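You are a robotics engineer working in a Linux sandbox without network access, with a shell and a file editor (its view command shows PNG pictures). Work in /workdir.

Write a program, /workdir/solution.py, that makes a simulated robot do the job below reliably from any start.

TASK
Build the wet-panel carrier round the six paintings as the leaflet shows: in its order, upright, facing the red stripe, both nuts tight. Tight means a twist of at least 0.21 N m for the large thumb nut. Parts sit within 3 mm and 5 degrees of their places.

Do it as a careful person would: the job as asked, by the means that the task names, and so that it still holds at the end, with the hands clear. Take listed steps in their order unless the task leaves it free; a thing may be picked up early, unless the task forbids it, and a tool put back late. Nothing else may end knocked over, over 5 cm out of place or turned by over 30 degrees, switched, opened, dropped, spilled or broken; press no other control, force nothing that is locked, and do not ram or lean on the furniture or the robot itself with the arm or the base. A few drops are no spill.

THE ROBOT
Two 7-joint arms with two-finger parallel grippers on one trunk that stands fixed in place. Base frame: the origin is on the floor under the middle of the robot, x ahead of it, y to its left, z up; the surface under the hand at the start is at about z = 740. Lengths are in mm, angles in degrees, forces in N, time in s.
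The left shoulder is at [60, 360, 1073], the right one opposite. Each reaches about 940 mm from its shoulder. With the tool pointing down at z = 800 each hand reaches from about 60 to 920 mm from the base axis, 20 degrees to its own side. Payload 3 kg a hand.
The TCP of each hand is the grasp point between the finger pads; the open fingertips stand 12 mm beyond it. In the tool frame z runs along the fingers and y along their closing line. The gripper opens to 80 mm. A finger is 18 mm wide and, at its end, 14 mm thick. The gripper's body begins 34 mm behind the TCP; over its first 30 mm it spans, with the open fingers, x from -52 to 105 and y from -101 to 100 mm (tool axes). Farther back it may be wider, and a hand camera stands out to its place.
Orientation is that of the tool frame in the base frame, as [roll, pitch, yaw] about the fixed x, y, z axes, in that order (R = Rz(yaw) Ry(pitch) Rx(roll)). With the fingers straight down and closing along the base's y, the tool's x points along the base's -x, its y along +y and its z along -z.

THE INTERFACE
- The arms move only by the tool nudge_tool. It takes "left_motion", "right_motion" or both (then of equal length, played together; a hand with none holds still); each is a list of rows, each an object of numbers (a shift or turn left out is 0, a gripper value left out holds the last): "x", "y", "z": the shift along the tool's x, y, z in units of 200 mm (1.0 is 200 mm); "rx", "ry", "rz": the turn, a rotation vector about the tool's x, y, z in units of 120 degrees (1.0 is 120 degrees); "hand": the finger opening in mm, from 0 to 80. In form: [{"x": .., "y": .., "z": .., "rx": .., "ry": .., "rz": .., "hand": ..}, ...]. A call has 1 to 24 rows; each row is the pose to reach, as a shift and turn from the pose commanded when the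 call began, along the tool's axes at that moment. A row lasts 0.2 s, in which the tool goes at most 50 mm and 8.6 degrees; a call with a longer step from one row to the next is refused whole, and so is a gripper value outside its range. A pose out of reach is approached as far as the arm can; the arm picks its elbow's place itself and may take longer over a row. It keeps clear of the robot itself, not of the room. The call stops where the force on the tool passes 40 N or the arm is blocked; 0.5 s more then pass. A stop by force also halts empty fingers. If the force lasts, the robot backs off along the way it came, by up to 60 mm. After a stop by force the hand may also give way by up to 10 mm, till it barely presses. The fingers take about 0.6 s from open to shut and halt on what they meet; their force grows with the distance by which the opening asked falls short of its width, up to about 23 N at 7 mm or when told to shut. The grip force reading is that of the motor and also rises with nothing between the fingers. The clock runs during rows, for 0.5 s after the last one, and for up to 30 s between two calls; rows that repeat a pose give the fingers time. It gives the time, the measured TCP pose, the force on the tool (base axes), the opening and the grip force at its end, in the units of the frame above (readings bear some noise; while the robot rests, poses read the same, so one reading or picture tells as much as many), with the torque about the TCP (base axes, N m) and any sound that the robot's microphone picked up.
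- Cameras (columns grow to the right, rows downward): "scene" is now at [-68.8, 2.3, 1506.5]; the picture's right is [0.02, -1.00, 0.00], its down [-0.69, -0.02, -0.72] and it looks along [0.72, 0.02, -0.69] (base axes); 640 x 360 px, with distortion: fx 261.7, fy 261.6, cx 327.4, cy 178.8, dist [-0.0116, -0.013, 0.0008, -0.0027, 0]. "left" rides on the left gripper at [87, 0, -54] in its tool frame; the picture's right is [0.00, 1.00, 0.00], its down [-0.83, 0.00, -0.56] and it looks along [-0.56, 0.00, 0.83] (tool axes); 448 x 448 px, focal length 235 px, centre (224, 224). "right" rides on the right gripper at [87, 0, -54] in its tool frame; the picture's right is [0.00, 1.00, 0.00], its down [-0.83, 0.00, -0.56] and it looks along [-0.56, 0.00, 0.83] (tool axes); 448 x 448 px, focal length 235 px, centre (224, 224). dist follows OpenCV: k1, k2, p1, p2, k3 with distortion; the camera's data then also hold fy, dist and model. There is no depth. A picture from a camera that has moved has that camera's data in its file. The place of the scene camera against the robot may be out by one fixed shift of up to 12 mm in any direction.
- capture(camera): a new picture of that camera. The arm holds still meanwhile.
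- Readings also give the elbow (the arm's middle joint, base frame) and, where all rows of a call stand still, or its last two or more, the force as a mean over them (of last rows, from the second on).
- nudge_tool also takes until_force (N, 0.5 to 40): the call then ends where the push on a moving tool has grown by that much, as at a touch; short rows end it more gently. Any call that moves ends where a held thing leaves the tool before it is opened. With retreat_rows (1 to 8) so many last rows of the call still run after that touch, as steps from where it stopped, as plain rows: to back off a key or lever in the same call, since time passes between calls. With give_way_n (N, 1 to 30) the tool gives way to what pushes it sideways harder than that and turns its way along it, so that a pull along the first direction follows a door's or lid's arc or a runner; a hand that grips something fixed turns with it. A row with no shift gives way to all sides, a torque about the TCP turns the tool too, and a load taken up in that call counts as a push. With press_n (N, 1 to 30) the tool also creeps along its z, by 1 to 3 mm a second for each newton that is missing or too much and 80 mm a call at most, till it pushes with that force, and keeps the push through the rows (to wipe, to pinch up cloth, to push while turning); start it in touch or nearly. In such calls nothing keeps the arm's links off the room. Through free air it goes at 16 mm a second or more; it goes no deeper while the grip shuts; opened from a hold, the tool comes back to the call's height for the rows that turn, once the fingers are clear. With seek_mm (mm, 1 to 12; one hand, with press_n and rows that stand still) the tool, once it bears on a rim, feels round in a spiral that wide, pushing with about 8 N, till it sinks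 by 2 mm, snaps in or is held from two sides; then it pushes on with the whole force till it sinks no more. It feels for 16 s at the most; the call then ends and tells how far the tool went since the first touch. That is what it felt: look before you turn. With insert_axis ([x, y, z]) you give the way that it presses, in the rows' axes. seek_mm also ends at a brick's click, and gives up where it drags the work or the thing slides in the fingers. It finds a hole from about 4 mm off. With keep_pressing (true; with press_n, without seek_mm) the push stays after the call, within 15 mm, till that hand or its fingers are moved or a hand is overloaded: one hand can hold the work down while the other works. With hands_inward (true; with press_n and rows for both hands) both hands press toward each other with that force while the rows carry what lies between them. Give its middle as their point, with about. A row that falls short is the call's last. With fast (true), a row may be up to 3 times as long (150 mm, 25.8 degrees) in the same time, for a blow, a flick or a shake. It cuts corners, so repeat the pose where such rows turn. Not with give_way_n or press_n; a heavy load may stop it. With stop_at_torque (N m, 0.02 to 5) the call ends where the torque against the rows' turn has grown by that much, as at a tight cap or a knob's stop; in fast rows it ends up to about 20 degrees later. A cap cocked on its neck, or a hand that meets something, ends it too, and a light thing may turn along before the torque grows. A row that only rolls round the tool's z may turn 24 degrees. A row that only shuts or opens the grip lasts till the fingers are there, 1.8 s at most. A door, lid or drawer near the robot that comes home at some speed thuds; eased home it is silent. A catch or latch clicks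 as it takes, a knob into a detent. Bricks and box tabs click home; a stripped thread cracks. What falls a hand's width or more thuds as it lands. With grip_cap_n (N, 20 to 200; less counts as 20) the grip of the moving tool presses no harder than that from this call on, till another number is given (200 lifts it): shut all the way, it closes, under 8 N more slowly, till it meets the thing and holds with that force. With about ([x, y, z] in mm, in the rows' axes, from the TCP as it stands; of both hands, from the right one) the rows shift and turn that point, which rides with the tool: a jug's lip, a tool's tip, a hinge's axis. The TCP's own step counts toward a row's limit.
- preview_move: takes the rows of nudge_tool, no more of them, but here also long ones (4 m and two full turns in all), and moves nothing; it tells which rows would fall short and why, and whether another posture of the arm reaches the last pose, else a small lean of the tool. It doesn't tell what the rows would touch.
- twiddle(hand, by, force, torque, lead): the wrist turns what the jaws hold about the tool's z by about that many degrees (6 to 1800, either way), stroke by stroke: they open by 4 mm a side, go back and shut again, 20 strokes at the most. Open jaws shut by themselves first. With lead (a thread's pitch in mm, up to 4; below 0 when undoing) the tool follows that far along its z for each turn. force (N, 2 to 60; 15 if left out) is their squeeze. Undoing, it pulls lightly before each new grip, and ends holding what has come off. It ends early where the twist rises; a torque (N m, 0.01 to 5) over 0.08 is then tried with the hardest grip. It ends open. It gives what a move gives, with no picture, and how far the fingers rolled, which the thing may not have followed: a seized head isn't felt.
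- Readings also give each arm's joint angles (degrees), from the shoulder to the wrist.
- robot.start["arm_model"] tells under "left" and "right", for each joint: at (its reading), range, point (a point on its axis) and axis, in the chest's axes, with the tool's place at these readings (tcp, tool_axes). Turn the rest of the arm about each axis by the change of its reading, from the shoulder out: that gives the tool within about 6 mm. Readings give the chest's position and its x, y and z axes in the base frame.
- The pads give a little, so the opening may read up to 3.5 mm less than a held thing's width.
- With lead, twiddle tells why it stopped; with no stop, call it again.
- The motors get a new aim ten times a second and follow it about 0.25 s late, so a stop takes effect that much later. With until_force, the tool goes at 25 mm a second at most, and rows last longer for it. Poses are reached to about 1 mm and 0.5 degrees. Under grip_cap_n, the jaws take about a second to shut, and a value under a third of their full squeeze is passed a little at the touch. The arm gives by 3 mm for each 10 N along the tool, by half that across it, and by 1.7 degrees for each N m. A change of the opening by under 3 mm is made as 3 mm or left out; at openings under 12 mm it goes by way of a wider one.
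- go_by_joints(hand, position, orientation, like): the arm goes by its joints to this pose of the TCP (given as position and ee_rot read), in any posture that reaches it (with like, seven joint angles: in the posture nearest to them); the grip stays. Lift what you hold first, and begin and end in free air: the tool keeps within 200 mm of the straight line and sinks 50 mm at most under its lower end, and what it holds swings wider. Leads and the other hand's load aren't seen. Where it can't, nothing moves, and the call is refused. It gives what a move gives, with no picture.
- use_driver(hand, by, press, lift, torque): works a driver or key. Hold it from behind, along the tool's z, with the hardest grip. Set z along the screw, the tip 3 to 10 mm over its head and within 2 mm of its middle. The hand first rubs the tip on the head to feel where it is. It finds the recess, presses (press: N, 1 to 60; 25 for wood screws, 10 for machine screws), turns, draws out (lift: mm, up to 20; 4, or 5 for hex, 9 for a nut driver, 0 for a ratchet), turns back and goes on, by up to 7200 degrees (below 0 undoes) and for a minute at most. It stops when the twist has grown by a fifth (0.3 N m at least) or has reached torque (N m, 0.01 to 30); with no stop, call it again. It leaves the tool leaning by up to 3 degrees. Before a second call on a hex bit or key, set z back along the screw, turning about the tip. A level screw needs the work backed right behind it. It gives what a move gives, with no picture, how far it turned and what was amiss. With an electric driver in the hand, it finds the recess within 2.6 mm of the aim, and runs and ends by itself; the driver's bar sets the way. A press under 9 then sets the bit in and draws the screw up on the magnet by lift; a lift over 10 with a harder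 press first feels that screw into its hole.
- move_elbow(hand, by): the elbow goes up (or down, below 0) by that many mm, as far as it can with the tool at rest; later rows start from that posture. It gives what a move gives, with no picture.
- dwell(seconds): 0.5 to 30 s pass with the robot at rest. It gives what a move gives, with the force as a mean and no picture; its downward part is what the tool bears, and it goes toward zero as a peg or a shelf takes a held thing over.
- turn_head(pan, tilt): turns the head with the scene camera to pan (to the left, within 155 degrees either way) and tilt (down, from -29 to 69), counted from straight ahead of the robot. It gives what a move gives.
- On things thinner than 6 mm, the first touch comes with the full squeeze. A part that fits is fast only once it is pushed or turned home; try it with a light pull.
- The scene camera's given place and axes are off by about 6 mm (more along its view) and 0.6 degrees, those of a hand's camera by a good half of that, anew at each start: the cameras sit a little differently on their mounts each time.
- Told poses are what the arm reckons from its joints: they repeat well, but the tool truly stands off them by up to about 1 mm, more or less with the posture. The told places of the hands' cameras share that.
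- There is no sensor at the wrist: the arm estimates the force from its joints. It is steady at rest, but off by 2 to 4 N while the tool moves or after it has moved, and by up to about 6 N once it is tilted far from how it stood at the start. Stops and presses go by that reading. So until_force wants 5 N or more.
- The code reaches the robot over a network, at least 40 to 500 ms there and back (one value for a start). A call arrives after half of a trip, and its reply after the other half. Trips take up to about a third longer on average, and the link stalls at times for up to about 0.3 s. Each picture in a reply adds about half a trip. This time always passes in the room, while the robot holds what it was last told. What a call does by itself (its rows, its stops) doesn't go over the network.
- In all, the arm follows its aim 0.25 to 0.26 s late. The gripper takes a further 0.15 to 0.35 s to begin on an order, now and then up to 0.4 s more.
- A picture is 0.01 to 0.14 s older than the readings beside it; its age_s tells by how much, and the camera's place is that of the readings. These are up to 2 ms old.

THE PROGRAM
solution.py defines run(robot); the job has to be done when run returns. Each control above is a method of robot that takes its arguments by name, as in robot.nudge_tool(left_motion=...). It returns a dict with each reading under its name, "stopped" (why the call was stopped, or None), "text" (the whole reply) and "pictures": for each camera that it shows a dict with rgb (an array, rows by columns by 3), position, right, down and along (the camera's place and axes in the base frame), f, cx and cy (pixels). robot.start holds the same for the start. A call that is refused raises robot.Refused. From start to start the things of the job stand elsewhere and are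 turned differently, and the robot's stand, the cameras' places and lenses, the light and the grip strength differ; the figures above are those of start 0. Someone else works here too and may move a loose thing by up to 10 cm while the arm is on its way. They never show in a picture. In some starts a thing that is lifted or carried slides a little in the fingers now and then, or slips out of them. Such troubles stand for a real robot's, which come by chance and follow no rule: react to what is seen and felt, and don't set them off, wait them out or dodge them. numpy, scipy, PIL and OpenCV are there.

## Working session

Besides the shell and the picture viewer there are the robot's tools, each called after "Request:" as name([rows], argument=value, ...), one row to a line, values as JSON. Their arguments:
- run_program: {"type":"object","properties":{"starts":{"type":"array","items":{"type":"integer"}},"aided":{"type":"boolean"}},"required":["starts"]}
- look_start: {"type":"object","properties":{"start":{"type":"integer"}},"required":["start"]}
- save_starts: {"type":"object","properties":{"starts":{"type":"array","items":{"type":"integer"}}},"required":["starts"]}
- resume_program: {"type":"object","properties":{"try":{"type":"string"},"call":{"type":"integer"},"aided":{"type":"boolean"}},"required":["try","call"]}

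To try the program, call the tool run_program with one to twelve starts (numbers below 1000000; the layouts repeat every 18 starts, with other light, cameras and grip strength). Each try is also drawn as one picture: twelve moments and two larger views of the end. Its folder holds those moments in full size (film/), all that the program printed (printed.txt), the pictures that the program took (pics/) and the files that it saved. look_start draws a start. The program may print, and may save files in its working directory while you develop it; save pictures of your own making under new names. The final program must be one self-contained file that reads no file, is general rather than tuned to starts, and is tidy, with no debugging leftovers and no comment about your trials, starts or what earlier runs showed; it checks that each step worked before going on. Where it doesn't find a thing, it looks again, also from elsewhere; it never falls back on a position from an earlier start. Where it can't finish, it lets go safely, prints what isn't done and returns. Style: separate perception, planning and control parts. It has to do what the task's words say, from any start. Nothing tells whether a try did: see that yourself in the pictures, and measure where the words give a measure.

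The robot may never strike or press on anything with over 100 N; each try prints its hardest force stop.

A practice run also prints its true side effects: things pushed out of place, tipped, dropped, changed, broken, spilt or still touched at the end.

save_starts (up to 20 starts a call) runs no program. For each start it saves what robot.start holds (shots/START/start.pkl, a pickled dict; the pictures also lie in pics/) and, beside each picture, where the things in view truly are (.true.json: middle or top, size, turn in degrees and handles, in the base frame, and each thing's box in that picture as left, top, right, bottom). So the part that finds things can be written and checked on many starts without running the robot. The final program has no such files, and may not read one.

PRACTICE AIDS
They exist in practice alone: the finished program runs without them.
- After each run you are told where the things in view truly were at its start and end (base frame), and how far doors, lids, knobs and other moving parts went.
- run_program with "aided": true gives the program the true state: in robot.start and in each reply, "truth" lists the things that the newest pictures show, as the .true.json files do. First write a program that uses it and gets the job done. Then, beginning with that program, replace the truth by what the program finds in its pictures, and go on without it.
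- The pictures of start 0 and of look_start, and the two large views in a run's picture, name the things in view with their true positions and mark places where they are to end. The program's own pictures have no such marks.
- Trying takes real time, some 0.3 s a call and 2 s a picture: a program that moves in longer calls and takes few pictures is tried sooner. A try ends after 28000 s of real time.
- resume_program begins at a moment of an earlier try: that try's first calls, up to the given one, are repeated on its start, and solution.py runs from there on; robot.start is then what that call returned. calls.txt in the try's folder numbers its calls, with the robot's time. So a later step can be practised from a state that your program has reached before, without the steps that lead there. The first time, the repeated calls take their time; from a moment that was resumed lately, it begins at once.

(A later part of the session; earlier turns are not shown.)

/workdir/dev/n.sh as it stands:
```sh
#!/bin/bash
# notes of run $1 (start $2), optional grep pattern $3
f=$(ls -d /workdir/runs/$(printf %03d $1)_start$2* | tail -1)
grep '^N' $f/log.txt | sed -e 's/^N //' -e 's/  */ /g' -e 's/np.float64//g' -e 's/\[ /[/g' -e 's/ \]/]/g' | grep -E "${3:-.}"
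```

Request:
run_program(starts=[110,111,113,114,115,116,117,121,122,123,124,125], aided=true)

```text
start 110: the program ran to its end; ended at 685 s after 495 calls; force stops 0; side effects: none; picture: runs/046_start110/film.png
truly, at the start (base frame, mm): carrier floor middle [723.0, 98.0, 816.0], turned -75.0 degrees; grooved end wall middle [749.0, 513.0, 805.0], turned -84.0 degrees; plywood guard middle [646.0, 388.0, 763.0], turned -96.0 degrees; grooved end wall middle [795.0, -314.0, 805.0], turned 79.0 degrees; plywood guard middle [651.0, -197.0, 763.0], turned -64.0 degrees; landscape painting middle [741.0, -153.0, 795.0], turned -64.0 degrees; landscape painting middle [686.0, 384.0, 795.0], turned -96.0 degrees; landscape painting middle [795.0, -127.0, 795.0], turned -64.0 degrees; landscape painting middle [805.0, 371.0, 795.0], turned -96.0 degrees; landscape painting middle [687.0, -179.0, 795.0], turned -64.0 degrees; landscape painting middle [745.0, 377.0, 795.0], turned -96.0 degrees; clamping bar middle [561.0, 181.0, 746.0], turned -96.0 degrees; carrying handle middle [536.0, 543.0, 767.0], turned 96.0 degrees; large thumb nut middle [514.0, 10.0, 747.0], turned 165.0 degrees; large thumb nut middle [647.0, -348.0, 747.0], turned 27.0 degrees; slotted drying block middle [723.0, -162.0, 750.0], turned -64.0 degrees
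truly, at the end (base frame, mm): carrier floor middle [662.0, 74.0, 816.0], turned -100.0 degrees; grooved end wall middle [675.0, 150.0, 804.0], turned -100.0 degrees; plywood guard middle [724.0, 62.0, 773.0], turned -99.0 degrees; grooved end wall middle [649.0, -3.0, 804.0], turned 80.0 degrees; plywood guard middle [597.0, -228.0, 742.0], turned -50.0 degrees; landscape painting middle [741.0, -153.0, 795.0], turned -64.0 degrees; landscape painting middle [686.0, 384.0, 795.0], turned -96.0 degrees; landscape painting middle [795.0, -127.0, 795.0], turned -64.0 degrees; landscape painting middle [805.0, 371.0, 795.0], turned -96.0 degrees; landscape painting middle [687.0, -180.0, 795.0], turned -64.0 degrees; landscape painting middle [745.0, 377.0, 795.0], turned -96.0 degrees; clamping bar middle [522.0, 189.0, 746.0], turned -90.0 degrees; carrying handle middle [536.0, 543.0, 767.0], turned 96.0 degrees; large thumb nut middle [514.0, 10.0, 747.0], turned 165.0 degrees; large thumb nut middle [647.0, -348.0, 747.0], turned 27.0 degrees
Trouble: the right hand was stopped on its way
Trouble: the guard isn't where it was
Trouble: the guard isn't where it was
Trouble: the fingers missed the guard
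Trouble: the fingers missed the guard
Trouble: the fingers missed the guard
Not done: guard, purple painting, blue painting, green painting, yellow painting, orange painting, red painting, bar, handle, nut, tightening the nuts

start 111: the program ran to its end; ended at 526 s after 305 calls; force stops 1, the hardest at 40 N; side effects: none; picture: runs/046_start111/film.png
truly, at the start (base frame, mm): carrier floor middle [631.0, 11.0, 816.0], turned 9.0 degrees; grooved end wall middle [589.0, 406.0, 805.0], turned -77.0 degrees; plywood guard middle [553.0, 224.0, 763.0], turned -81.0 degrees; grooved end wall middle [513.0, -439.0, 805.0], turned 66.0 degrees; plywood guard middle [567.0, -238.0, 763.0], turned -81.0 degrees; landscape painting middle [666.0, -222.0, 795.0], turned -81.0 degrees; landscape painting middle [593.0, 230.0, 795.0], turned -81.0 degrees; landscape painting middle [725.0, -213.0, 795.0], turned -81.0 degrees; landscape painting middle [712.0, 248.0, 795.0], turned -81.0 degrees; landscape painting middle [607.0, -232.0, 795.0], turned -81.0 degrees; landscape painting middle [652.0, 239.0, 795.0], turned -81.0 degrees; clamping bar middle [433.0, -4.0, 746.0], turned -92.0 degrees; carrying handle middle [471.0, 300.0, 767.0], turned 88.0 degrees; large thumb nut middle [508.0, -143.0, 747.0], turned 0.0 degrees; large thumb nut middle [629.0, -510.0, 747.0], turned 38.0 degrees; slotted drying block middle [633.0, 236.0, 750.0], turned -81.0 degrees
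truly, at the end (base frame, mm): carrier floor middle [631.0, 11.0, 816.0], turned 9.0 degrees; grooved end wall middle [596.0, 405.0, 805.0], turned -76.0 degrees; plywood guard middle [553.0, 224.0, 763.0], turned -81.0 degrees; grooved end wall middle [513.0, -439.0, 805.0], turned 66.0 degrees; plywood guard middle [567.0, -238.0, 763.0], turned -81.0 degrees; landscape painting middle [666.0, -222.0, 795.0], turned -81.0 degrees; landscape painting middle [593.0, 230.0, 795.0], turned -81.0 degrees; landscape painting middle [725.0, -213.0, 795.0], turned -81.0 degrees; landscape painting middle [712.0, 248.0, 795.0], turned -81.0 degrees; landscape painting middle [607.0, -232.0, 795.0], turned -81.0 degrees; landscape painting middle [652.0, 239.0, 795.0], turned -81.0 degrees; clamping bar middle [433.0, -4.0, 746.0], turned -92.0 degrees; carrying handle middle [491.0, 300.0, 749.0], turned 89.0 degrees; large thumb nut middle [508.0, -143.0, 747.0], turned 0.0 degrees; large thumb nut middle [629.0, -510.0, 747.0], turned 38.0 degrees; mortised block middle [513.0, -439.0, 748.0], turned -114.0 degrees
Trouble: the handle doesn't show in the fingers
Trouble: the handle doesn't show in the fingers
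Trouble: the handle isn't where it was
Trouble: no way is found to bring all parts within reach
Trouble: no way is found to bring all parts within reach
Trouble: the fingers missed the handle
Trouble: no way is found to bring all parts within reach
Not done: wall, guard, purple painting, blue painting, green painting, yellow painting, orange painting, red painting, bar, handle, nut, tightening the nuts

start 113: the program ran to its end; ended at 1245 s after 784 calls; force stops 0; side effects: none; picture: runs/046_start113/film.png
truly, at the start (base frame, mm): carrier floor middle [729.0, 33.0, 816.0], turned -177.0 degrees; grooved end wall middle [694.0, 482.0, 805.0], turned -97.0 degrees; plywood guard middle [674.0, 332.0, 763.0], turned -93.0 degrees; grooved end wall middle [806.0, -361.0, 805.0], turned 92.0 degrees; plywood guard middle [748.0, -196.0, 763.0], turned -86.0 degrees; landscape painting middle [847.0, -189.0, 795.0], turned -86.0 degrees; landscape painting middle [714.0, 330.0, 795.0], turned -93.0 degrees; landscape painting middle [907.0, -184.0, 795.0], turned -86.0 degrees; landscape painting middle [834.0, 323.0, 795.0], turned -93.0 degrees; landscape painting middle [788.0, -193.0, 795.0], turned -86.0 degrees; landscape painting middle [774.0, 326.0, 795.0], turned -93.0 degrees; clamping bar middle [520.0, -121.0, 746.0], turned -77.0 degrees; carrying handle middle [615.0, 281.0, 767.0], turned -93.0 degrees; large thumb nut middle [549.0, 183.0, 747.0], turned -10.0 degrees; large thumb nut middle [542.0, 76.0, 747.0], turned -165.0 degrees; slotted drying block middle [754.0, 328.0, 750.0], turned -93.0 degrees
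truly, at the end (base frame, mm): carrier floor middle [689.0, 31.0, 816.0], turned -178.0 degrees; grooved end wall middle [767.0, 34.0, 804.0], turned -178.0 degrees; grooved end wall middle [612.0, 27.0, 804.0], turned 2.0 degrees; plywood guard middle [687.0, 94.0, 773.0], turned -177.0 degrees; landscape painting middle [692.0, -15.0, 805.0], turned -178.0 degrees; landscape painting middle [692.0, 4.0, 805.0], turned -178.0 degrees; landscape painting middle [690.0, 40.0, 805.0], turned -178.0 degrees; landscape painting middle [689.0, 58.0, 805.0], turned -178.0 degrees; landscape painting middle [689.0, 76.0, 805.0], turned -177.0 degrees; clamping bar middle [690.0, 30.0, 865.0], turned 3.0 degrees; carrying handle middle [607.0, 275.0, 749.0], turned -99.0 degrees; large thumb nut middle [549.0, 183.0, 747.0], turned -10.0 degrees; large thumb nut middle [542.0, 76.0, 747.0], turned -165.0 degrees
Trouble: the handle has slid toward the fingertips
Trouble: the handle doesn't show in the fingers
Trouble: the fingers missed the handle
Trouble: the fingers missed the handle
Trouble: the fingers missed the handle
Trouble: the fingers missed the handle
Trouble: the fingers missed the handle
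Not done: handle, nut, tightening the nuts

start 114: the program ran to its end; ended at 1081 s after 743 calls; force stops 0; side effects: none; picture: runs/046_start114/film.png
truly, at the start (base frame, mm): carrier floor middle [642.0, 29.0, 816.0], turned 4.0 degrees; grooved end wall middle [632.0, 440.0, 805.0], turned -53.0 degrees; plywood guard middle [687.0, 235.0, 763.0], turned -100.0 degrees; grooved end wall middle [702.0, -439.0, 805.0], turned 100.0 degrees; plywood guard middle [472.0, -198.0, 763.0], turned -97.0 degrees; landscape painting middle [571.0, -209.0, 795.0], turned -97.0 degrees; landscape painting middle [727.0, 228.0, 795.0], turned -100.0 degrees; landscape painting middle [631.0, -216.0, 795.0], turned -97.0 degrees; landscape painting middle [845.0, 208.0, 795.0], turned -100.0 degrees; landscape painting middle [512.0, -202.0, 795.0], turned -97.0 degrees; landscape painting middle [786.0, 218.0, 795.0], turned -100.0 degrees; clamping bar middle [450.0, 63.0, 746.0], turned -91.0 degrees; carrying handle middle [511.0, 277.0, 767.0], turned 93.0 degrees; large thumb nut middle [583.0, -368.0, 747.0], turned 123.0 degrees; large thumb nut middle [814.0, -307.0, 747.0], turned -82.0 degrees; slotted drying block middle [552.0, -207.0, 750.0], turned -97.0 degrees
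truly, at the end (base frame, mm): carrier floor middle [642.0, 6.0, 816.0], turned -7.0 degrees; grooved end wall middle [564.0, 16.0, 804.0], turned -7.0 degrees; grooved end wall middle [719.0, -2.0, 804.0], turned 173.0 degrees; plywood guard middle [634.0, -56.0, 773.0], turned 173.0 degrees; landscape painting middle [647.0, 52.0, 805.0], turned -7.0 degrees; landscape painting middle [640.0, -21.0, 805.0], turned -7.0 degrees; landscape painting middle [636.0, -37.0, 805.0], turned -7.0 degrees; clamping bar middle [642.0, 7.0, 865.0], turned 173.0 degrees; carrying handle middle [689.0, 244.0, 769.0], turned 173.0 degrees; large thumb nut middle [583.0, -368.0, 747.0], turned 123.0 degrees; large thumb nut middle [814.0, -307.0, 747.0], turned -82.0 degrees
Trouble: the right hand was stopped on its way
Trouble: the handle doesn't show in the fingers
Trouble: the left hand was stopped on its way
Trouble: the fingers missed the handle
Trouble: no way is found to bring all parts within reach
Trouble: no way is found to bring all parts within reach
Trouble: no way is found to bring all parts within reach
Trouble: no way is found to bring all parts within reach
Not done: handle, nut, tightening the nuts

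start 115: the program ran to its end; ended at 545 s after 288 calls; force stops 1, the hardest at 40 N; side effects: none; picture: runs/046_start115/film.png
truly, at the start (base frame, mm): carrier floor middle [737.0, 54.0, 816.0], turned -173.0 degrees; grooved end wall middle [713.0, 529.0, 805.0], turned -89.0 degrees; plywood guard middle [730.0, 319.0, 763.0], turned -59.0 degrees; grooved end wall middle [661.0, -354.0, 805.0], turned 111.0 degrees; plywood guard middle [681.0, -185.0, 763.0], turned -90.0 degrees; landscape painting middle [781.0, -184.0, 795.0], turned -90.0 degrees; landscape painting middle [764.0, 339.0, 795.0], turned -59.0 degrees; landscape painting middle [841.0, -184.0, 795.0], turned -90.0 degrees; landscape painting middle [867.0, 401.0, 795.0], turned -59.0 degrees; landscape painting middle [721.0, -184.0, 795.0], turned -90.0 degrees; landscape painting middle [816.0, 370.0, 795.0], turned -59.0 degrees; clamping bar middle [560.0, 100.0, 746.0], turned -90.0 degrees; carrying handle middle [497.0, 198.0, 767.0], turned 95.0 degrees; large thumb nut middle [577.0, -146.0, 747.0], turned 17.0 degrees; large thumb nut middle [492.0, -283.0, 747.0], turned -7.0 degrees; slotted drying block middle [761.0, -184.0, 750.0], turned -90.0 degrees
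truly, at the end (base frame, mm): carrier floor middle [737.0, 54.0, 816.0], turned -173.0 degrees; grooved end wall middle [713.0, 529.0, 805.0], turned -89.0 degrees; plywood guard middle [730.0, 319.0, 763.0], turned -59.0 degrees; grooved end wall middle [661.0, -354.0, 805.0], turned 111.0 degrees; plywood guard middle [681.0, -185.0, 763.0], turned -90.0 degrees; landscape painting middle [781.0, -184.0, 795.0], turned -90.0 degrees; landscape painting middle [764.0, 339.0, 795.0], turned -59.0 degrees; landscape painting middle [841.0, -184.0, 795.0], turned -90.0 degrees; landscape painting middle [867.0, 401.0, 795.0], turned -59.0 degrees; landscape painting middle [721.0, -184.0, 795.0], turned -90.0 degrees; landscape painting middle [816.0, 370.0, 795.0], turned -59.0 degrees; clamping bar middle [576.0, 101.0, 746.0], turned -86.0 degrees; carrying handle middle [511.0, 200.0, 749.0], turned 96.0 degrees; large thumb nut middle [577.0, -146.0, 747.0], turned 17.0 degrees; large thumb nut middle [492.0, -283.0, 747.0], turned -7.0 degrees
Trouble: the handle doesn't show in the fingers
Trouble: the handle doesn't show in the fingers
Trouble: the handle isn't where it was
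Trouble: can't make out the handle
Trouble: can't make out the handle
Not done: wall, guard, purple painting, blue painting, green painting, yellow painting, orange painting, red painting, bar, handle, nut, tightening the nuts

start 116: the program ran to its end; ended at 1439 s after 969 calls; force stops 0; side effects: pc handle is still touched; picture: runs/046_start116/film.png
truly, at the start (base frame, mm): carrier floor middle [798.0, 53.0, 816.0], turned -175.0 degrees; grooved end wall middle [734.0, 507.0, 805.0], turned -107.0 degrees; plywood guard middle [684.0, 339.0, 763.0], turned -94.0 degrees; grooved end wall middle [706.0, -345.0, 805.0], turned 65.0 degrees; plywood guard middle [729.0, -156.0, 763.0], turned -88.0 degrees; landscape painting middle [829.0, -152.0, 795.0], turned -88.0 degrees; landscape painting middle [724.0, 336.0, 795.0], turned -94.0 degrees; landscape painting middle [889.0, -150.0, 795.0], turned -88.0 degrees; landscape painting middle [844.0, 327.0, 795.0], turned -94.0 degrees; landscape painting middle [769.0, -154.0, 795.0], turned -88.0 degrees; landscape painting middle [784.0, 332.0, 795.0], turned -94.0 degrees; clamping bar middle [563.0, 143.0, 746.0], turned -106.0 degrees; carrying handle middle [583.0, 481.0, 767.0], turned 88.0 degrees; large thumb nut middle [469.0, 74.0, 747.0], turned -99.0 degrees; large thumb nut middle [511.0, -41.0, 747.0], turned -62.0 degrees; mortised block middle [706.0, -345.0, 748.0], turned -115.0 degrees
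truly, at the end (base frame, mm): carrier floor middle [678.0, 54.0, 816.0], turned -176.0 degrees; grooved end wall middle [755.0, 60.0, 804.0], turned -176.0 degrees; plywood guard middle [682.0, -9.0, 773.0], turned -176.0 degrees; grooved end wall middle [600.0, 48.0, 804.0], turned 4.0 degrees; plywood guard middle [673.0, 117.0, 773.0], turned -176.0 degrees; landscape painting middle [680.0, 9.0, 805.0], turned -176.0 degrees; landscape painting middle [679.0, 27.0, 805.0], turned -176.0 degrees; landscape painting middle [676.0, 81.0, 805.0], turned -176.0 degrees; landscape painting middle [674.0, 99.0, 805.0], turned -176.0 degrees; clamping bar middle [677.0, 54.0, 865.0], turned 5.0 degrees; carrying handle middle [337.0, 663.0, 1063.0], turned -2.0 degrees; large thumb nut middle [469.0, 74.0, 747.0], turned -99.0 degrees; large thumb nut middle [511.0, -41.0, 747.0], turned -62.0 degrees
Trouble: the fingers missed the handle
Trouble: no way is found to bring all parts within reach
Trouble: can't make out the handle
Trouble: no way is found to bring all parts within reach
Trouble: no way is found to bring all parts within reach
Trouble: no way is found to bring all parts within reach
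Not done: handle, nut, tightening the nuts

start 117: the program ran to its end; ended at 1793 s after 1047 calls; force stops 1, the hardest at 40 N; side effects: none; picture: runs/046_start117/film.png
truly, at the start (base frame, mm): carrier floor middle [662.0, 31.0, 816.0], turned -91.0 degrees; grooved end wall middle [565.0, 448.0, 805.0], turned -97.0 degrees; plywood guard middle [529.0, 310.0, 763.0], turned -102.0 degrees; grooved end wall middle [575.0, -429.0, 805.0], turned 72.0 degrees; plywood guard middle [564.0, -289.0, 763.0], turned -77.0 degrees; landscape painting middle [661.0, -267.0, 795.0], turned -77.0 degrees; landscape painting middle [568.0, 301.0, 795.0], turned -102.0 degrees; landscape painting middle [720.0, -253.0, 795.0], turned -77.0 degrees; landscape painting middle [685.0, 276.0, 795.0], turned -102.0 degrees; landscape painting middle [603.0, -280.0, 795.0], turned -77.0 degrees; landscape painting middle [627.0, 289.0, 795.0], turned -102.0 degrees; clamping bar middle [491.0, -45.0, 746.0], turned 111.0 degrees; carrying handle middle [453.0, 239.0, 767.0], turned -88.0 degrees; large thumb nut middle [478.0, -205.0, 747.0], turned 178.0 degrees; large thumb nut middle [776.0, -386.0, 747.0], turned -111.0 degrees; slotted drying block middle [607.0, 293.0, 750.0], turned -102.0 degrees
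truly, at the end (base frame, mm): carrier floor middle [663.0, 31.0, 816.0], turned -91.0 degrees; grooved end wall middle [661.0, -47.0, 804.0], turned 89.0 degrees; plywood guard middle [600.0, 33.0, 773.0], turned -91.0 degrees; grooved end wall middle [665.0, 109.0, 804.0], turned -91.0 degrees; landscape painting middle [708.0, 30.0, 805.0], turned -91.0 degrees; landscape painting middle [654.0, 31.0, 805.0], turned -92.0 degrees; landscape painting middle [635.0, 30.0, 805.0], turned -91.0 degrees; landscape painting middle [618.0, 31.0, 805.0], turned -91.0 degrees; clamping bar middle [663.0, 31.0, 865.0], turned -91.0 degrees; carrying handle middle [507.0, 526.0, 749.0], turned 5.0 degrees; large thumb nut middle [478.0, -205.0, 747.0], turned 178.0 degrees; large thumb nut middle [776.0, -386.0, 747.0], turned -111.0 degrees
Trouble: the guard sticks in its grooves
Trouble: the guard sticks in its grooves
Trouble: the guard sticks in its grooves
Trouble: the right hand was stopped on its way
Trouble: the right hand fell short
Trouble: the fingers missed the handle
Trouble: the handle doesn't show in the fingers
Trouble: the handle doesn't show in the fingers
Trouble: the fingers missed the handle
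Trouble: the fingers missed the handle
Trouble: the fingers missed the handle
Trouble: the fingers missed the handle
Not done: handle, nut, tightening the nuts

start 121: the program ran to its end; ended at 401 s after 205 calls; force stops 0; side effects: none; picture: runs/046_start121/film.png
truly, at the start (base frame, mm): carrier floor middle [695.0, 55.0, 816.0], turned 101.0 degrees; grooved end wall middle [568.0, 471.0, 805.0], turned -82.0 degrees; plywood guard middle [565.0, 274.0, 763.0], turned -68.0 degrees; grooved end wall middle [575.0, -396.0, 805.0], turned 73.0 degrees; plywood guard middle [513.0, -172.0, 763.0], turned -100.0 degrees; landscape painting middle [612.0, -189.0, 795.0], turned -100.0 degrees; landscape painting middle [602.0, 289.0, 795.0], turned -68.0 degrees; landscape painting middle [671.0, -199.0, 795.0], turned -100.0 degrees; landscape painting middle [713.0, 334.0, 795.0], turned -68.0 degrees; landscape painting middle [552.0, -178.0, 795.0], turned -100.0 degrees; landscape painting middle [658.0, 311.0, 795.0], turned -68.0 degrees; clamping bar middle [430.0, -267.0, 746.0], turned 89.0 degrees; carrying handle middle [429.0, 349.0, 767.0], turned -99.0 degrees; large thumb nut middle [379.0, 103.0, 747.0], turned 23.0 degrees; large thumb nut middle [447.0, 26.0, 747.0], turned 95.0 degrees; slotted drying block middle [592.0, -185.0, 750.0], turned -100.0 degrees
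truly, at the end (base frame, mm): carrier floor middle [695.0, 55.0, 816.0], turned 101.0 degrees; grooved end wall middle [568.0, 471.0, 805.0], turned -82.0 degrees; plywood guard middle [565.0, 274.0, 763.0], turned -68.0 degrees; grooved end wall middle [575.0, -396.0, 805.0], turned 73.0 degrees; plywood guard middle [513.0, -172.0, 763.0], turned -100.0 degrees; landscape painting middle [612.0, -189.0, 795.0], turned -100.0 degrees; landscape painting middle [602.0, 289.0, 795.0], turned -68.0 degrees; landscape painting middle [671.0, -199.0, 795.0], turned -100.0 degrees; landscape painting middle [713.0, 334.0, 795.0], turned -68.0 degrees; landscape painting middle [552.0, -178.0, 795.0], turned -100.0 degrees; landscape painting middle [658.0, 311.0, 795.0], turned -68.0 degrees; clamping bar middle [430.0, -267.0, 746.0], turned 89.0 degrees; carrying handle middle [411.0, 353.0, 749.0], turned -99.0 degrees; large thumb nut middle [379.0, 103.0, 747.0], turned 23.0 degrees; large thumb nut middle [447.0, 26.0, 747.0], turned 95.0 degrees
Trouble: the handle has slid toward the fingertips
Trouble: the handle doesn't show in the fingers
Trouble: the handle isn't where it was
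Trouble: no way is found to bring all parts within reach
Trouble: no way is found to bring all parts within reach
Trouble: no way is found to bring all parts within reach
Trouble: no way is found to bring all parts within reach
Not done: wall, guard, purple painting, blue painting, green painting, yellow painting, orange painting, red painting, bar, handle, nut, tightening the nuts

start 122: the program ran to its end; ended at 948 s after 716 calls; force stops 1, the hardest at 40 N; side effects: none; picture: runs/046_start122/film.png
truly, at the start (base frame, mm): carrier floor middle [635.0, 73.0, 816.0], turned 17.0 degrees; grooved end wall middle [658.0, 480.0, 805.0], turned -117.0 degrees; plywood guard middle [551.0, 292.0, 763.0], turned -86.0 degrees; grooved end wall middle [698.0, -296.0, 805.0], turned 77.0 degrees; plywood guard middle [645.0, -169.0, 763.0], turned -83.0 degrees; landscape painting middle [744.0, -157.0, 795.0], turned -83.0 degrees; landscape painting middle [591.0, 295.0, 795.0], turned -86.0 degrees; landscape painting middle [803.0, -149.0, 795.0], turned -83.0 degrees; landscape painting middle [711.0, 304.0, 795.0], turned -86.0 degrees; landscape painting middle [684.0, -164.0, 795.0], turned -83.0 degrees; landscape painting middle [651.0, 299.0, 795.0], turned -86.0 degrees; clamping bar middle [443.0, 107.0, 746.0], turned -97.0 degrees; carrying handle middle [431.0, 361.0, 767.0], turned -57.0 degrees; large thumb nut middle [657.0, -420.0, 747.0], turned -39.0 degrees; large thumb nut middle [474.0, -209.0, 747.0], turned 61.0 degrees; slotted drying block middle [724.0, -159.0, 750.0], turned -83.0 degrees
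truly, at the end (base frame, mm): carrier floor middle [654.0, 77.0, 816.0], turned 15.0 degrees; grooved end wall middle [730.0, 97.0, 804.0], turned -165.0 degrees; plywood guard middle [638.0, 138.0, 773.0], turned -165.0 degrees; grooved end wall middle [579.0, 57.0, 804.0], turned 14.0 degrees; landscape painting middle [643.0, 121.0, 805.0], turned 15.0 degrees; landscape painting middle [648.0, 103.0, 805.0], turned 15.0 degrees; landscape painting middle [652.0, 86.0, 805.0], turned 15.0 degrees; landscape painting middle [662.0, 51.0, 805.0], turned 15.0 degrees; landscape painting middle [666.0, 34.0, 805.0], turned 14.0 degrees; clamping bar middle [654.0, 77.0, 865.0], turned -165.0 degrees; carrying handle middle [445.0, 370.0, 749.0], turned -58.0 degrees; large thumb nut middle [657.0, -420.0, 747.0], turned -39.0 degrees; large thumb nut middle [474.0, -209.0, 747.0], turned 61.0 degrees
Trouble: the handle doesn't show in the fingers
Trouble: the handle doesn't show in the fingers
Trouble: the handle isn't where it was
Trouble: the fingers missed the handle
Trouble: the fingers missed the handle
Trouble: the fingers missed the handle
Trouble: the fingers missed the handle
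Not done: handle, nut, tightening the nuts

start 123: the program ran to its end; ended at 833 s after 521 calls; force stops 0; side effects: none; picture: runs/046_start123/film.png
truly, at the start (base frame, mm): carrier floor middle [639.0, 237.0, 816.0], turned 12.0 degrees; grooved end wall middle [708.0, 619.0, 805.0], turned -85.0 degrees; plywood guard middle [574.0, 455.0, 763.0], turned -88.0 degrees; grooved end wall middle [671.0, -220.0, 805.0], turned 96.0 degrees; plywood guard middle [559.0, -96.0, 763.0], turned -91.0 degrees; landscape painting middle [659.0, -97.0, 795.0], turned -91.0 degrees; landscape painting middle [614.0, 457.0, 795.0], turned -88.0 degrees; landscape painting middle [719.0, -97.0, 795.0], turned -91.0 degrees; landscape painting middle [734.0, 460.0, 795.0], turned -88.0 degrees; landscape painting middle [599.0, -96.0, 795.0], turned -91.0 degrees; landscape painting middle [674.0, 458.0, 795.0], turned -88.0 degrees; clamping bar middle [435.0, 245.0, 746.0], turned 80.0 degrees; carrying handle middle [461.0, 542.0, 767.0], turned 111.0 degrees; large thumb nut middle [475.0, -88.0, 747.0], turned -112.0 degrees; large thumb nut middle [495.0, -242.0, 747.0], turned -27.0 degrees; slotted drying block middle [639.0, -97.0, 750.0], turned -91.0 degrees
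truly, at the end (base frame, mm): carrier floor middle [618.0, 162.0, 816.0], turned 37.0 degrees; grooved end wall middle [680.0, 210.0, 804.0], turned -143.0 degrees; plywood guard middle [580.0, 212.0, 773.0], turned 37.0 degrees; grooved end wall middle [556.0, 115.0, 804.0], turned 37.0 degrees; landscape painting middle [591.0, 199.0, 805.0], turned 37.0 degrees; landscape painting middle [602.0, 184.0, 805.0], turned 37.0 degrees; landscape painting middle [634.0, 141.0, 805.0], turned 37.0 degrees; landscape painting middle [646.0, 127.0, 805.0], turned 37.0 degrees; clamping bar middle [618.0, 163.0, 865.0], turned 37.0 degrees; carrying handle middle [608.0, 170.0, 877.0], turned 38.0 degrees; large thumb nut middle [699.0, 224.0, 890.0], turned -73.0 degrees; large thumb nut middle [538.0, 101.0, 890.0], turned 10.0 degrees
The carrier is built and both nuts are tight.

start 124: the program ran to its end; ended at 1077 s after 661 calls; force stops 0; side effects: none; picture: runs/046_start124/film.png
truly, at the start (base frame, mm): carrier floor middle [634.0, 46.0, 816.0], turned 61.0 degrees; grooved end wall middle [661.0, 486.0, 805.0], turned -111.0 degrees; plywood guard middle [443.0, 289.0, 763.0], turned -81.0 degrees; grooved end wall middle [573.0, -381.0, 805.0], turned 102.0 degrees; plywood guard middle [483.0, -195.0, 763.0], turned -91.0 degrees; landscape painting middle [583.0, -197.0, 795.0], turned -91.0 degrees; landscape painting middle [482.0, 295.0, 795.0], turned -81.0 degrees; landscape painting middle [643.0, -198.0, 795.0], turned -91.0 degrees; landscape painting middle [601.0, 315.0, 795.0], turned -81.0 degrees; landscape painting middle [523.0, -195.0, 795.0], turned -91.0 degrees; landscape painting middle [541.0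, 305.0, 795.0], turned -81.0 degrees; clamping bar middle [384.0, -154.0, 746.0], turned -73.0 degrees; carrying handle middle [359.0, 224.0, 767.0], turned 75.0 degrees; large thumb nut middle [422.0, -309.0, 747.0], turned -121.0 degrees; large thumb nut middle [537.0, -314.0, 747.0], turned 87.0 degrees; slotted drying block middle [522.0, 302.0, 750.0], turned -81.0 degrees
truly, at the end (base frame, mm): carrier floor middle [633.0, 45.0, 816.0], turned 61.0 degrees; grooved end wall middle [671.0, 114.0, 804.0], turned -119.0 degrees; grooved end wall middle [595.0, -23.0, 804.0], turned 61.0 degrees; plywood guard middle [579.0, 77.0, 773.0], turned 61.0 degrees; landscape painting middle [594.0, 69.0, 805.0], turned 61.0 degrees; landscape painting middle [610.0, 59.0, 805.0], turned 61.0 degrees; landscape painting middle [625.0, 51.0, 805.0], turned 61.0 degrees; landscape painting middle [672.0, 23.0, 805.0], turned 61.0 degrees; clamping bar middle [633.0, 46.0, 865.0], turned -119.0 degrees; carrying handle middle [375.0, 219.0, 749.0], turned 76.0 degrees; large thumb nut middle [422.0, -309.0, 747.0], turned -121.0 degrees; large thumb nut middle [537.0, -314.0, 747.0], turned 87.0 degrees
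Trouble: the handle doesn't show in the fingers
Trouble: the handle doesn't show in the fingers
Trouble: the handle isn't where it was
Trouble: can't make out the handle
Trouble: can't make out the handle
Not done: handle, nut, tightening the nuts

start 125: the program ran to its end; ended at 1045 s after 707 calls; force stops 0; side effects: none; picture: runs/046_start125/film.png
truly, at the start (base frame, mm): carrier floor middle [711.0, 80.0, 816.0], turned -143.0 degrees; grooved end wall middle [751.0, 508.0, 805.0], turned -112.0 degrees; plywood guard middle [605.0, 380.0, 763.0], turned -106.0 degrees; grooved end wall middle [615.0, -327.0, 805.0], turned 86.0 degrees; plywood guard middle [615.0, -180.0, 763.0], turned -91.0 degrees; landscape painting middle [715.0, -182.0, 795.0], turned -91.0 degrees; landscape painting middle [644.0, 369.0, 795.0], turned -106.0 degrees; landscape painting middle [775.0, -183.0, 795.0], turned -91.0 degrees; landscape painting middle [759.0, 335.0, 795.0], turned -106.0 degrees; landscape painting middle [655.0, -181.0, 795.0], turned -91.0 degrees; landscape painting middle [701.0, 352.0, 795.0], turned -106.0 degrees; clamping bar middle [501.0, 82.0, 746.0], turned -83.0 degrees; carrying handle middle [496.0, 377.0, 767.0], turned -111.0 degrees; large thumb nut middle [422.0, 180.0, 747.0], turned -18.0 degrees; large thumb nut middle [514.0, -84.0, 747.0], turned 77.0 degrees; slotted drying block middle [682.0, 358.0, 750.0], turned -106.0 degrees
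truly, at the end (base frame, mm): carrier floor middle [693.0, 54.0, 816.0], turned -142.0 degrees; grooved end wall middle [754.0, 102.0, 804.0], turned -142.0 degrees; plywood guard middle [654.0, 104.0, 773.0], turned -142.0 degrees; grooved end wall middle [631.0, 6.0, 804.0], turned 37.0 degrees; landscape painting middle [720.0, 17.0, 805.0], turned -142.0 degrees; landscape painting middle [676.0, 75.0, 805.0], turned -142.0 degrees; landscape painting middle [665.0, 89.0, 805.0], turned -142.0 degrees; clamping bar middle [693.0, 54.0, 865.0], turned 37.0 degrees; carrying handle middle [479.0, 383.0, 749.0], turned -110.0 degrees; large thumb nut middle [422.0, 180.0, 747.0], turned -18.0 degrees; large thumb nut middle [514.0, -84.0, 747.0], turned 77.0 degrees
Trouble: the handle doesn't show in the fingers
Trouble: the handle doesn't show in the fingers
Trouble: the handle isn't where it was
Trouble: no way is found to bring all parts within reach
Trouble: no way is found to bring all parts within reach
Trouble: no way is found to bring all parts within reach
Trouble: no way is found to bring all parts within reach
Not done: handle, nut, tightening the nuts
```

```bash
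cd /workdir && for s in 111 122 123 125; do echo "--- $s"; dev/n.sh 46 $s "handle|trouble" | head -14 | cut -c1-200; done; grep -n "choice handle" -A22 runs/046_start125/log.txt | cut -c1-220 | head -40
```

```text
--- 111
survey [] floor 0.8 rack 0.77 rack 0.61 handle 0.83 bar 0.78 stand 0.84 stand 0.71 nut 0.72 nut 0.67 [np.float32(0.41), np.float32(0.24)] leaflet 0.62
 [('floor', 631, 11, 9), ('rack', 646, -225, -81), ('rack', 633, 236, -81), ('handle', 471, 301, 88), ('bar', 434, -4, 88), ('stand', 513, -439, 66), ('stand', 590, 406, -77), ('nut', 629, -511, 0), (
plan [('handle', [-48, -32, 32])]
sight handle base [-0.4 -0.2 0.2] own [0.83 65.81] T d[-0.3 -0.2 1.3] yaw -0.2 tilt 0
held handle k 0 [0.16 0.16] [0.2 0.4 0.2] T d[18.1 -0.6 24.1] yaw 0.6 tilt 105
!!!! trouble the handle doesn't show in the fingers ['prepare', 'put_aside', 'take', 'refit', 'fit_held']
held handle k 0 [0.17 0.17] [-0.1 0.6 0.1] T d[17. -0.5 23.9] yaw 0.7 tilt 105
plan [('handle', [-48, -32, 32])]
sight handle base [0.2 4.9 1.5] own [0.23 52.62] T d[24.5 -0.6 -16.7] yaw -0.7 tilt 99
!!!! trouble the handle isn't where it was ['prepare', 'put_aside', 'take', 'close_on', 'sight']
survey [] ['floor', (0.81)] ['rack', (0.84)] ['rack', (0.81)] ['handle', (0.31)] ['bar', (0.82)] ['stand', (0.91)] ['stand', (0.81)] ['nut', (0.74)] ['nut', (0.7)] handle 0.55
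 [('floor', 631, 10, 9), ('rack', 646, -225, -81), ('rack', 633, 236, -81), ('handle', 488, -5, 90), ('bar', 434, -5, 88), ('stand', 513, -439, 66), ('stand', 597, 406, -76), ('nut', 629, -511, 0), ('
!!!! trouble no way is found to bring all parts within reach ['prepare']
!!!! trouble no way is found to bring all parts within reach ['prepare']
--- 122
survey [] floor 0.9 rack 0.82 rack 0.79 handle 0.83 bar 0.74 stand 0.85 stand 0.73 nut 0.81 nut 0.74 [np.float32(0.4), np.float32(0.67)] leaflet 0.66
 [('floor', 635, 74, 17), ('rack', 724, -159, -83), ('rack', 631, 299, -86), ('handle', 431, 362, 123), ('bar', 443, 108, 84), ('stand', 698, -295, 77), ('stand', 658, 482, -117), ('nut', 657, -419, 0
== choice handle left 0.2 (180, 0) call 438
sight handle base [-0.6 -0.9 -0.1] own [0.86 65.66] T d[-0.8 -1.4 1.3] yaw 0.1 tilt 0
held handle k 0 [0.19 0.19] [0.1 -0.1 -0.2] T d[13.8 8.2 8.9] yaw -0.7 tilt 60
!!!! trouble the handle doesn't show in the fingers ['assemble', 'take', 'refit', 'fit_held']
held handle k 0 [0.15 0.15] [-0.2 0.3 -0.1] T d[13. 8.6 9.3] yaw -0.6 tilt 61
== choice handle left 0.2 (180, 0) call 458
sight handle base [4.3 -4.6 -1.7] own [0.11 48.39] T d[11.8 1.5 -16.7] yaw 0.9 tilt 99
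!!!! trouble the handle isn't where it was ['assemble', 'take', 'close_on', 'sight']
survey [] ['floor', (0.77)] ['rack', (0.93)] ['rack', (0.91)] ['handle', (0.26)] ['stand', (0.94)] ['stand', (0.9)] ['nut', (0.89)] ['nut', (0.82)] handle 0.64
 [('floor', 654, 78, 15), ('rack', 725, -158, -83), ('rack', 632, 300, -86), ('handle', 784, -483, 90), ('stand', 698, -295, 77), ('stand', 658, 482, -117), ('nut', 656, -419, 0), ('nut', 474, -208, 0
== choice handle right 0.4 (0, 0) call 514
sight handle base [0.8 -3.1 -0.1] own [0.61 66.34] T d[-341.9 852.6 -16.7] yaw 32.1 tilt 99
--- 123
survey [] floor 0.84 rack 0.79 rack 0.75 handle 0.79 bar 0.76 stand 0.8 stand 0.73 nut 0.72 nut 0.72 [np.float32(0.34), np.float32(0.75)] leaflet 0.73
 [('floor', 640, 238, 12), ('rack', 655, 459, -88), ('rack', 639, -97, -91), ('handle', 462, 544, 111), ('bar', 436, 246, 80), ('stand', 708, 620, -85), ('stand', 671, -220, 96), ('nut', 476, -87, 0),
== choice handle left 0.3 (0, 0) call 442
sight handle base [-1.4 1.3 -0.1] own [0.87 66.34] T d[-0. 0.2 1.3] yaw 0.2 tilt 0
held handle k 0 [0.33 0.33] [0.4 0.2 0.2] T d[-14.5 -5.6 8.9] yaw -0.2 tilt 57
held handle k 2 [0.43 0.53] [-0. 5.9 -0.2] T d[-10. 12.8 14.] yaw -0.3 tilt 59
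over handle [-0.1 0.1 -0.1 -0.1 -0.1 -0.] 0.58 base [-0. -0.2 -0.1] T d[-10.2 13. 14.1] yaw -0.3 tilt 59
held handle k 8 [0.19 0.24] [-8.2 -18.5 8.5] T d[-13.7 9.7 -2.1] yaw -0.2 tilt 59
over handle [0.2 0. 0.1 -0. -0.2 0.1] 0.35 base [-0. 0. 0.] T d[-13.6 9.6 -1.5] yaw -0.2 tilt 59
held handle k 7 [0.25 0.69] [3.1 20.6 -0.1] T d[-14.8 10.2 19.4] yaw -0.4 tilt 66
over handle [-0. 0. -0.1 -0. -0.1 -0.] 0.81 base [0.3 0.1 0.] T d[-14.8 10.2 19.5] yaw -0.4 tilt 66
lowered handle -21.2 0.1
seat handle [(0.32, [1.2, -0.0]), (0.22, [2.3, -1.0]), (0.37, [42.1, 2.6])]
confirm handle 47.4 T d[-11.2 5.9 -19.7] yaw -0.2 tilt 90
--- 125
survey [] floor 0.8 rack 0.69 rack 0.63 handle 0.82 bar 0.83 stand 0.68 stand 0.78 nut 0.78 nut 0.71 [np.float32(0.36), np.float32(0.35)] leaflet 0.59
 [('floor', 712, 80, -143), ('rack', 697, -182, -91), ('rack', 683, 358, -106), ('handle', 496, 377, 69), ('bar', 501, 82, 97), ('stand', 616, -327, 86), ('stand', 751, 509, -112), ('nut', 422, 179, 0
== choice handle left 0.3 (0, 0) call 467
sight handle base [-0.3 0.2 0.] own [0.86 69.21] T d[0.3 0.5 1.3] yaw 0.1 tilt 0
held handle k 0 [0.17 0.17] [0.1 0.1 0.2] T d[-14.4 5.5 8.2] yaw 0.0 tilt 54
!!!! trouble the handle doesn't show in the fingers ['assemble', 'take', 'refit', 'fit_held']
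held handle k 0 [0.18 0.18] [-0.3 0.1 -0.1] T d[-14.7 5.1 8.2] yaw 0.0 tilt 55
== choice handle left 0.3 (0, 0) call 485
sight handle base [-1.3 5.3 0.9] own [0.22 69.39] T d[-11.3 5.8 -16.7] yaw 0.1 tilt 99
!!!! trouble the handle isn't where it was ['assemble', 'take', 'close_on', 'sight']
survey ['handle'] ['floor', (0.74)] ['rack', (0.84)] ['rack', (0.93)] ['handle', (0.34)] ['stand', (0.88)] ['stand', (0.92)] ['nut', (0.85)] ['nut', (0.81)] handle 0.5
 [('floor', 694, 54, -142), ('rack', 697, -182, -91), ('rack', 683, 358, -106), ('handle', 496, 377, 69), ('stand', 617, -328, 86), ('stand', 752, 508, -113), ('nut', 422, 180, 0), ('nut', 515, -84, 0
survey [] ['floor', (0.73)] ['rack', (0.84)] ['rack', (0.92)] ['handle', (0.29)] ['stand', (0.88)] ['stand', (0.92)] ['nut', (0.85)] ['nut', (0.78)] handle 0.58
 [('floor', 694, 54, -142), ('rack', 697, -182, -91), ('rack', 683, 358, -106), ('handle', 980, -637, 0), ('stand', 617, -328, 86), ('stand', 752, 508, -113), ('nut', 422, 180, 0), ('nut', 515, -84, 0
552:N == choice handle left 0.3 (0, 0) call 467
553-=== dump c467 at call 467
554-  #468 nudge l 1  [670.6, 35.6, 922.2] [-179.9, -0.2, -142.5] F [-0.3, -0.3, 0.8] M [-0.03, -0.11, 0.03] gap 61.5 q [28 34  0 92  0 54 65] t 664.7 
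555-  #469 go_by l 0 {'like': array([ -0.,  -5.,   0., 150.,  -0.,  35.,  69.])} [490.5, 362.3, 922.5] [-179.9, -0.2, -111.1] F [0.7, -1.6, -0.5] M [0.3, 0.11, 0.04] gap 61.5 q [  4  -5  -5 150   0  35  69] t 667.1 
556-  #470 nudge l 2  [490.7, 363.3, 843.2] [-180.0, -0.2, -111.2] F [0.0, 1.0, 0.3] M [-0.11, -0.09, 0.1] gap 33.7 q [ -1   8   0 150   0  22  68] t 668.1 
557-  #472 capture left shot 88
558-N sight handle base [-0.3  0.2  0. ] own  [ 0.86 69.21] T d[0.3 0.5 1.3] yaw 0.1 tilt 0
559-  #473 nudge l 2  [490.3, 362.7, 806.7] [-180.0, -0.2, -111.2] F [-0.7, 0.6, 1.9] M [-0.1, -0.05, 0.1] gap 33.7 q [ -1  14   0 150   0  16  68] t 670.4 
560-  #474 nudge l 7 {'until_force': 9.0} [490.3, 362.6, 781.8] [-180.0, -0.2, -111.2] F [-1.2, 0.1, 0.9] M [-0.12, -0.23, 0.34] gap 33.7 q [  0  19   0 149   1  13  68] t 672.3 
561-  #475 nudge l 1  [490.2, 362.6, 782.0] [-180.0, -0.2, -111.2] F [-1.6, 1.2, 1.7] M [-0.14, -0.21, 0.27] gap 11.9 q [  0  19   0 149   1  13  68] t 673.5 
562-  #476 nudge l 4 {'until_force': 14.0} [490.1, 362.7, 794.5] [-180.0, -0.2, -111.2] F [-1.5, 1.0, -1.0] M [-0.15, -0.15, -0.02] gap 11.6 q [  0  16   0 149   1  14  68] t 674.9 
563-  #478 capture left shot 89
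564-N held handle k 0 [0.17 0.17] [0.1 0.1 0.2] T d[-14.4   5.5   8.2] yaw 0.0 tilt 54
565-N !!!! trouble the handle doesn't show in the fingers ['assemble', 'take', 'refit', 'fit_held']
566-  #479 nudge l 1  [490.5, 362.6, 806.6] [-180.0, -0.2, -111.2] F [-0.7, 0.9, -0.6] M [-0.18, -0.02, -0.04] gap 11.6 q [  0  14   0 150   1  16  68] t 677.1 
567-  #481 capture left shot 90
568-N held handle k 0 [0.18 0.18] [-0.3  0.1 -0.1] T d[-14.7   5.1   8.2] yaw 0.0 tilt 55
569-  #482 nudge l 17 {'until_force': 8.0} [490.0, 362.3, 752.9] [-180.0, -0.2, -111.2] F [0.3, -0.4, 0.0] M [-0.1, -0.04, 0.12] gap 11.9 q [  0  24   0 147   1   8  67] t 682.3 stopped in row 16 (left hand): the force o
570-      stopped in row 16 (left hand): the force on the tool changed by as much as was asked; the commanded pose now lies on the row's line, as far along as the tool got
571-  #483 nudge l 1  [490.0, 362.3, 752.9] [-180.0, -0.2, -111.2] F [0.6, -0.2, -0.6] M [-0.11, -0.05, 0.12] gap 21.8 q [  0  24   0 147   1   8  67] t 683.5 
572-  #484 nudge l 9 {'until_force': 20.0} [490.5, 362.4, 822.4] [-180.0, -0.2, -111.2] F [-1.4, 0.0, -0.9] M [0.04, -0.13, -0.01] gap 21.8 q [  0  11  -1 150   1  19  68] t 686.9 
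573-  #485 nudge r 1  [330.2, -619.9, 1100.2] [-179.9, -0.1, 179.9] F [-0.5, -0.2, 0.1] M [0.09, 0.13, -0.14] gap 22.1 q [-42 -32  -1 146  -1  67 -43] t 688.1 
574:N == choice handle left 0.3 (0, 0) call 485
575-=== dump c485 at call 485
576-  #486 nudge l 1  [490.6, 362.3, 841.5] [-180.0, -0.2, -111.2] F [-1.4, 0.5, 0.5] M [-0.16, -0.2, 0.03] gap 33.7 q [  1   8  -1 151   1  22  68] t 689.5 
577-  #488 capture left shot 91
578-N sight handle base [-1.3  5.3  0.9] own  [ 0.22 69.39] T d[-11.3   5.8 -16.7] yaw 0.1 tilt 99
579-N !!!! trouble the handle isn't where it was ['assemble', 'take', 'close_on', 'sight']
580-  #489 nudge l 1  [490.6, 362.3, 841.5] [-180.0, -0.2, -111.2] F [-1.5, 0.5, 0.5] M [-0.17, -0.22, 0.03] gap 43.9 q [  1   8  -1 151   1  22  68] t 691.9 
581-  #490 nudge r 1  [330.2, -619.9, 1100.1] [-179.9, -0.1, 179.9] F [0.2, 0.5, 0.4] M [-0.07, 0.19, -0.03] gap 32.0 q [-42 -32  -1 146  -1  67 -43] t 692.9 
582-  #491 nudge l 1  [490.1, 362.8, 881.0] [-180.0, -0.2, -111.2] F [0.7, -0.7, -0.6] M [0.07, 0.14, 0.08] gap 43.9 q [  1   1  -1 151   0  28  68] t 693.7 
583-  #492 go_by l 0 {'like': array([-15., -12.,   0., 129.,  -4.,  78., -13.])} [470.0, 479.8, 1080.9] [-179.8, -15.0, 179.9] F [-0.4, -0.2, 0.4] M [0.05, -0.02, 0.02] gap 43.9 q [-15 -12   0 129  -4  78 -14] t 696.4 
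584-  #493 nudge l 1  [470.2, 479.9, 1080.9] [-179.9, -15.0, 179.9] F [0.1, 0.0, 0.3] M [-0.07, 0.1, 0.16] gap 79.9 q [-15 -12   0 129  -4  78 -14] t 697.5 
585-  #495 capture left shot 92
586-  #496 go_by l 0 {'like': array([-12.,  24.,   0.,  85., -15.,  77., -68.])} [700.5, 539.6, 1080.1] [-179.9, -14.8, 119.9] F [-2.7, 0.5, 0.4] M [-0.31, -0.26, 0.11] gap 79.9 q [-13  24   2  84 -15  77 -68] t 701.0 
587-  #497 nudge l 1  [700.3, 539.6, 1080.4] [-179.9, -14.8, 120.0] F [-2.7, 0.5, 0.4] M [-0.31, -0.24, 0.13] gap 79.9 q [-13  24   2  84 -15  77 -68] t 701.7 
588-  #499 capture left shot 93
589-  #500 go_by l 0 {'like': array([ 12.,  24.,   0.,  83., -14.,  79., -65.])} [719.9, 271.6, 1080.5] [179.9, -15.2, 100.1] F [-0.9, -0.8, 0.3] M [-0.05, -0.16, 0.04] gap 79.9 q [ 11  24   1  83 -15  78 -64] t 705.1 
590-  #501 nudge l 1  [719.9, 270.4, 1079.6] [179.9, -15.2, 100.0] F [-1.1, -0.2, -0.2] M [-0.13, -0.17, 0.17] gap 79.9 q [ 11  24   1  83 -15  78 -64] t 706.7 
591-  #503 capture left shot 94
```

```bash
cd /workdir/dev && cat sh.py && python sh.py 46 125 88-91
```

```text
from h import *
# sh.py run start shots...   (raw pictures)
run=sorted(glob.glob(f'/workdir/runs/{int(sys.argv[1]):03d}_start{sys.argv[2]}*'))[-1]
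S=pickle.load(open(run+'/shots.pkl','rb')); want=sys.argv[3:]
pick=[s for s in S if s[0] in want] if '-' not in want[0] else [s for s in S if int(want[0].split('-')[0])<=int(s[0])<=int(want[0].split('-')[1])]
mosaic([np.array(s[2]['pictures'][s[1]]['rgb'])[::-1,::-1] for s in pick],'/workdir/tmp/m1.png',3,[s[0]+s[1] for s in pick])Traceback (most recent call last):
  File "/workdir/dev/sh.py", line 6, in <module>
    mosaic([np.array(s[2]['pictures'][s[1]]['rgb'])[::-1,::-1] for s in pick],'/workdir/tmp/m1.png',3,[s[0]+s[1] for s in pick])
    ~~~~~~^^^^^^^^^^^^^^^^^^^^^^^^^^^^^^^^^^^^^^^^^^^^^^^^^^^^^^^^^^^^^^^^^^^^^^^^^^^^^^^^^^^^^^^^^^^^^^^^^^^^^^^^^^^^^^^^^^^^^^
  File "/workdir/dev/h.py", line 58, in mosaic
    h = max(i.shape[0] for i in ims); w = max(i.shape[1] for i in ims)
ValueError: max() iterable argument is empty
```

View /workdir/tmp/m1.png

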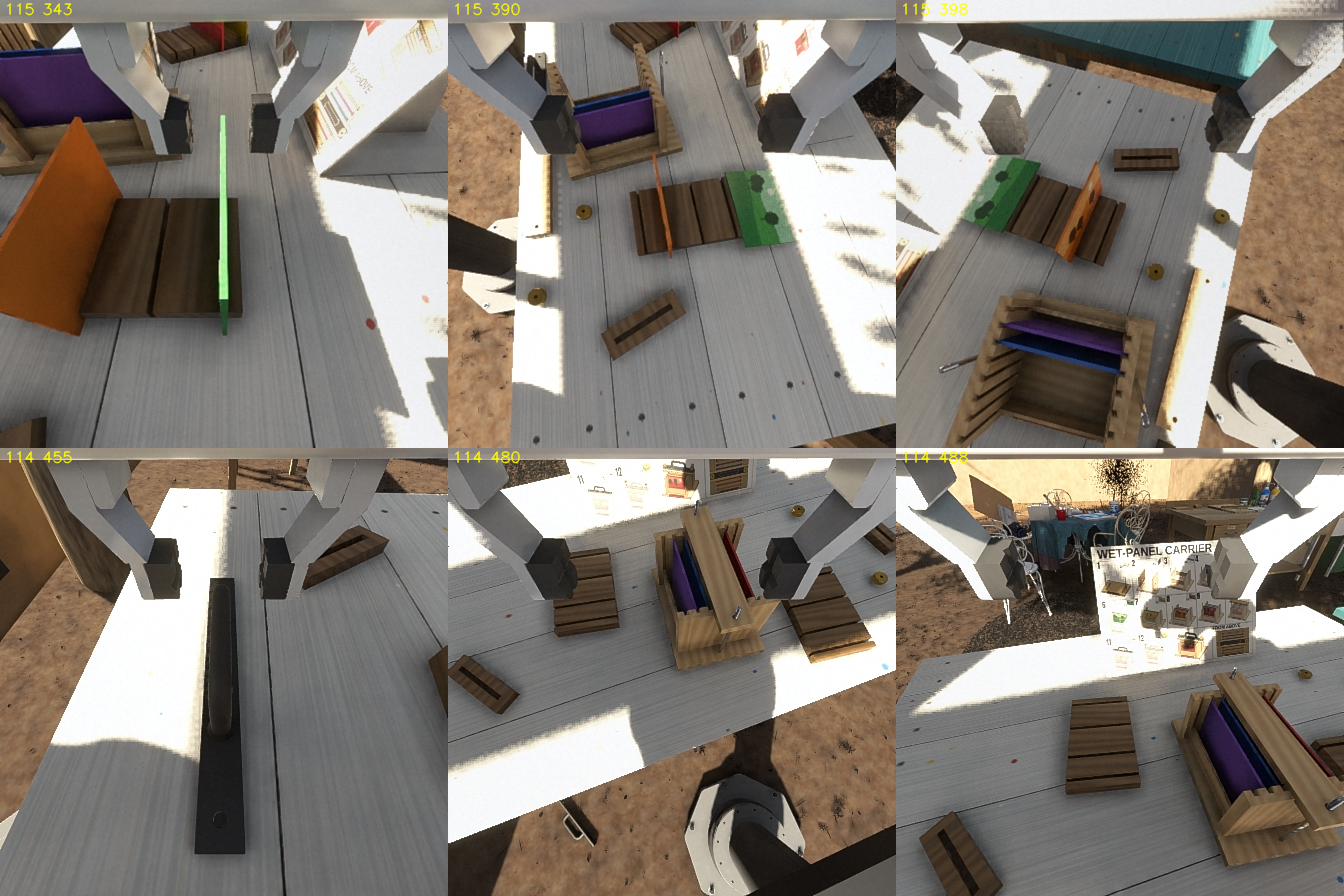

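```bash
cd /workdir/dev && python sh.py 46 125 472-495
```

```text
(no output)
```

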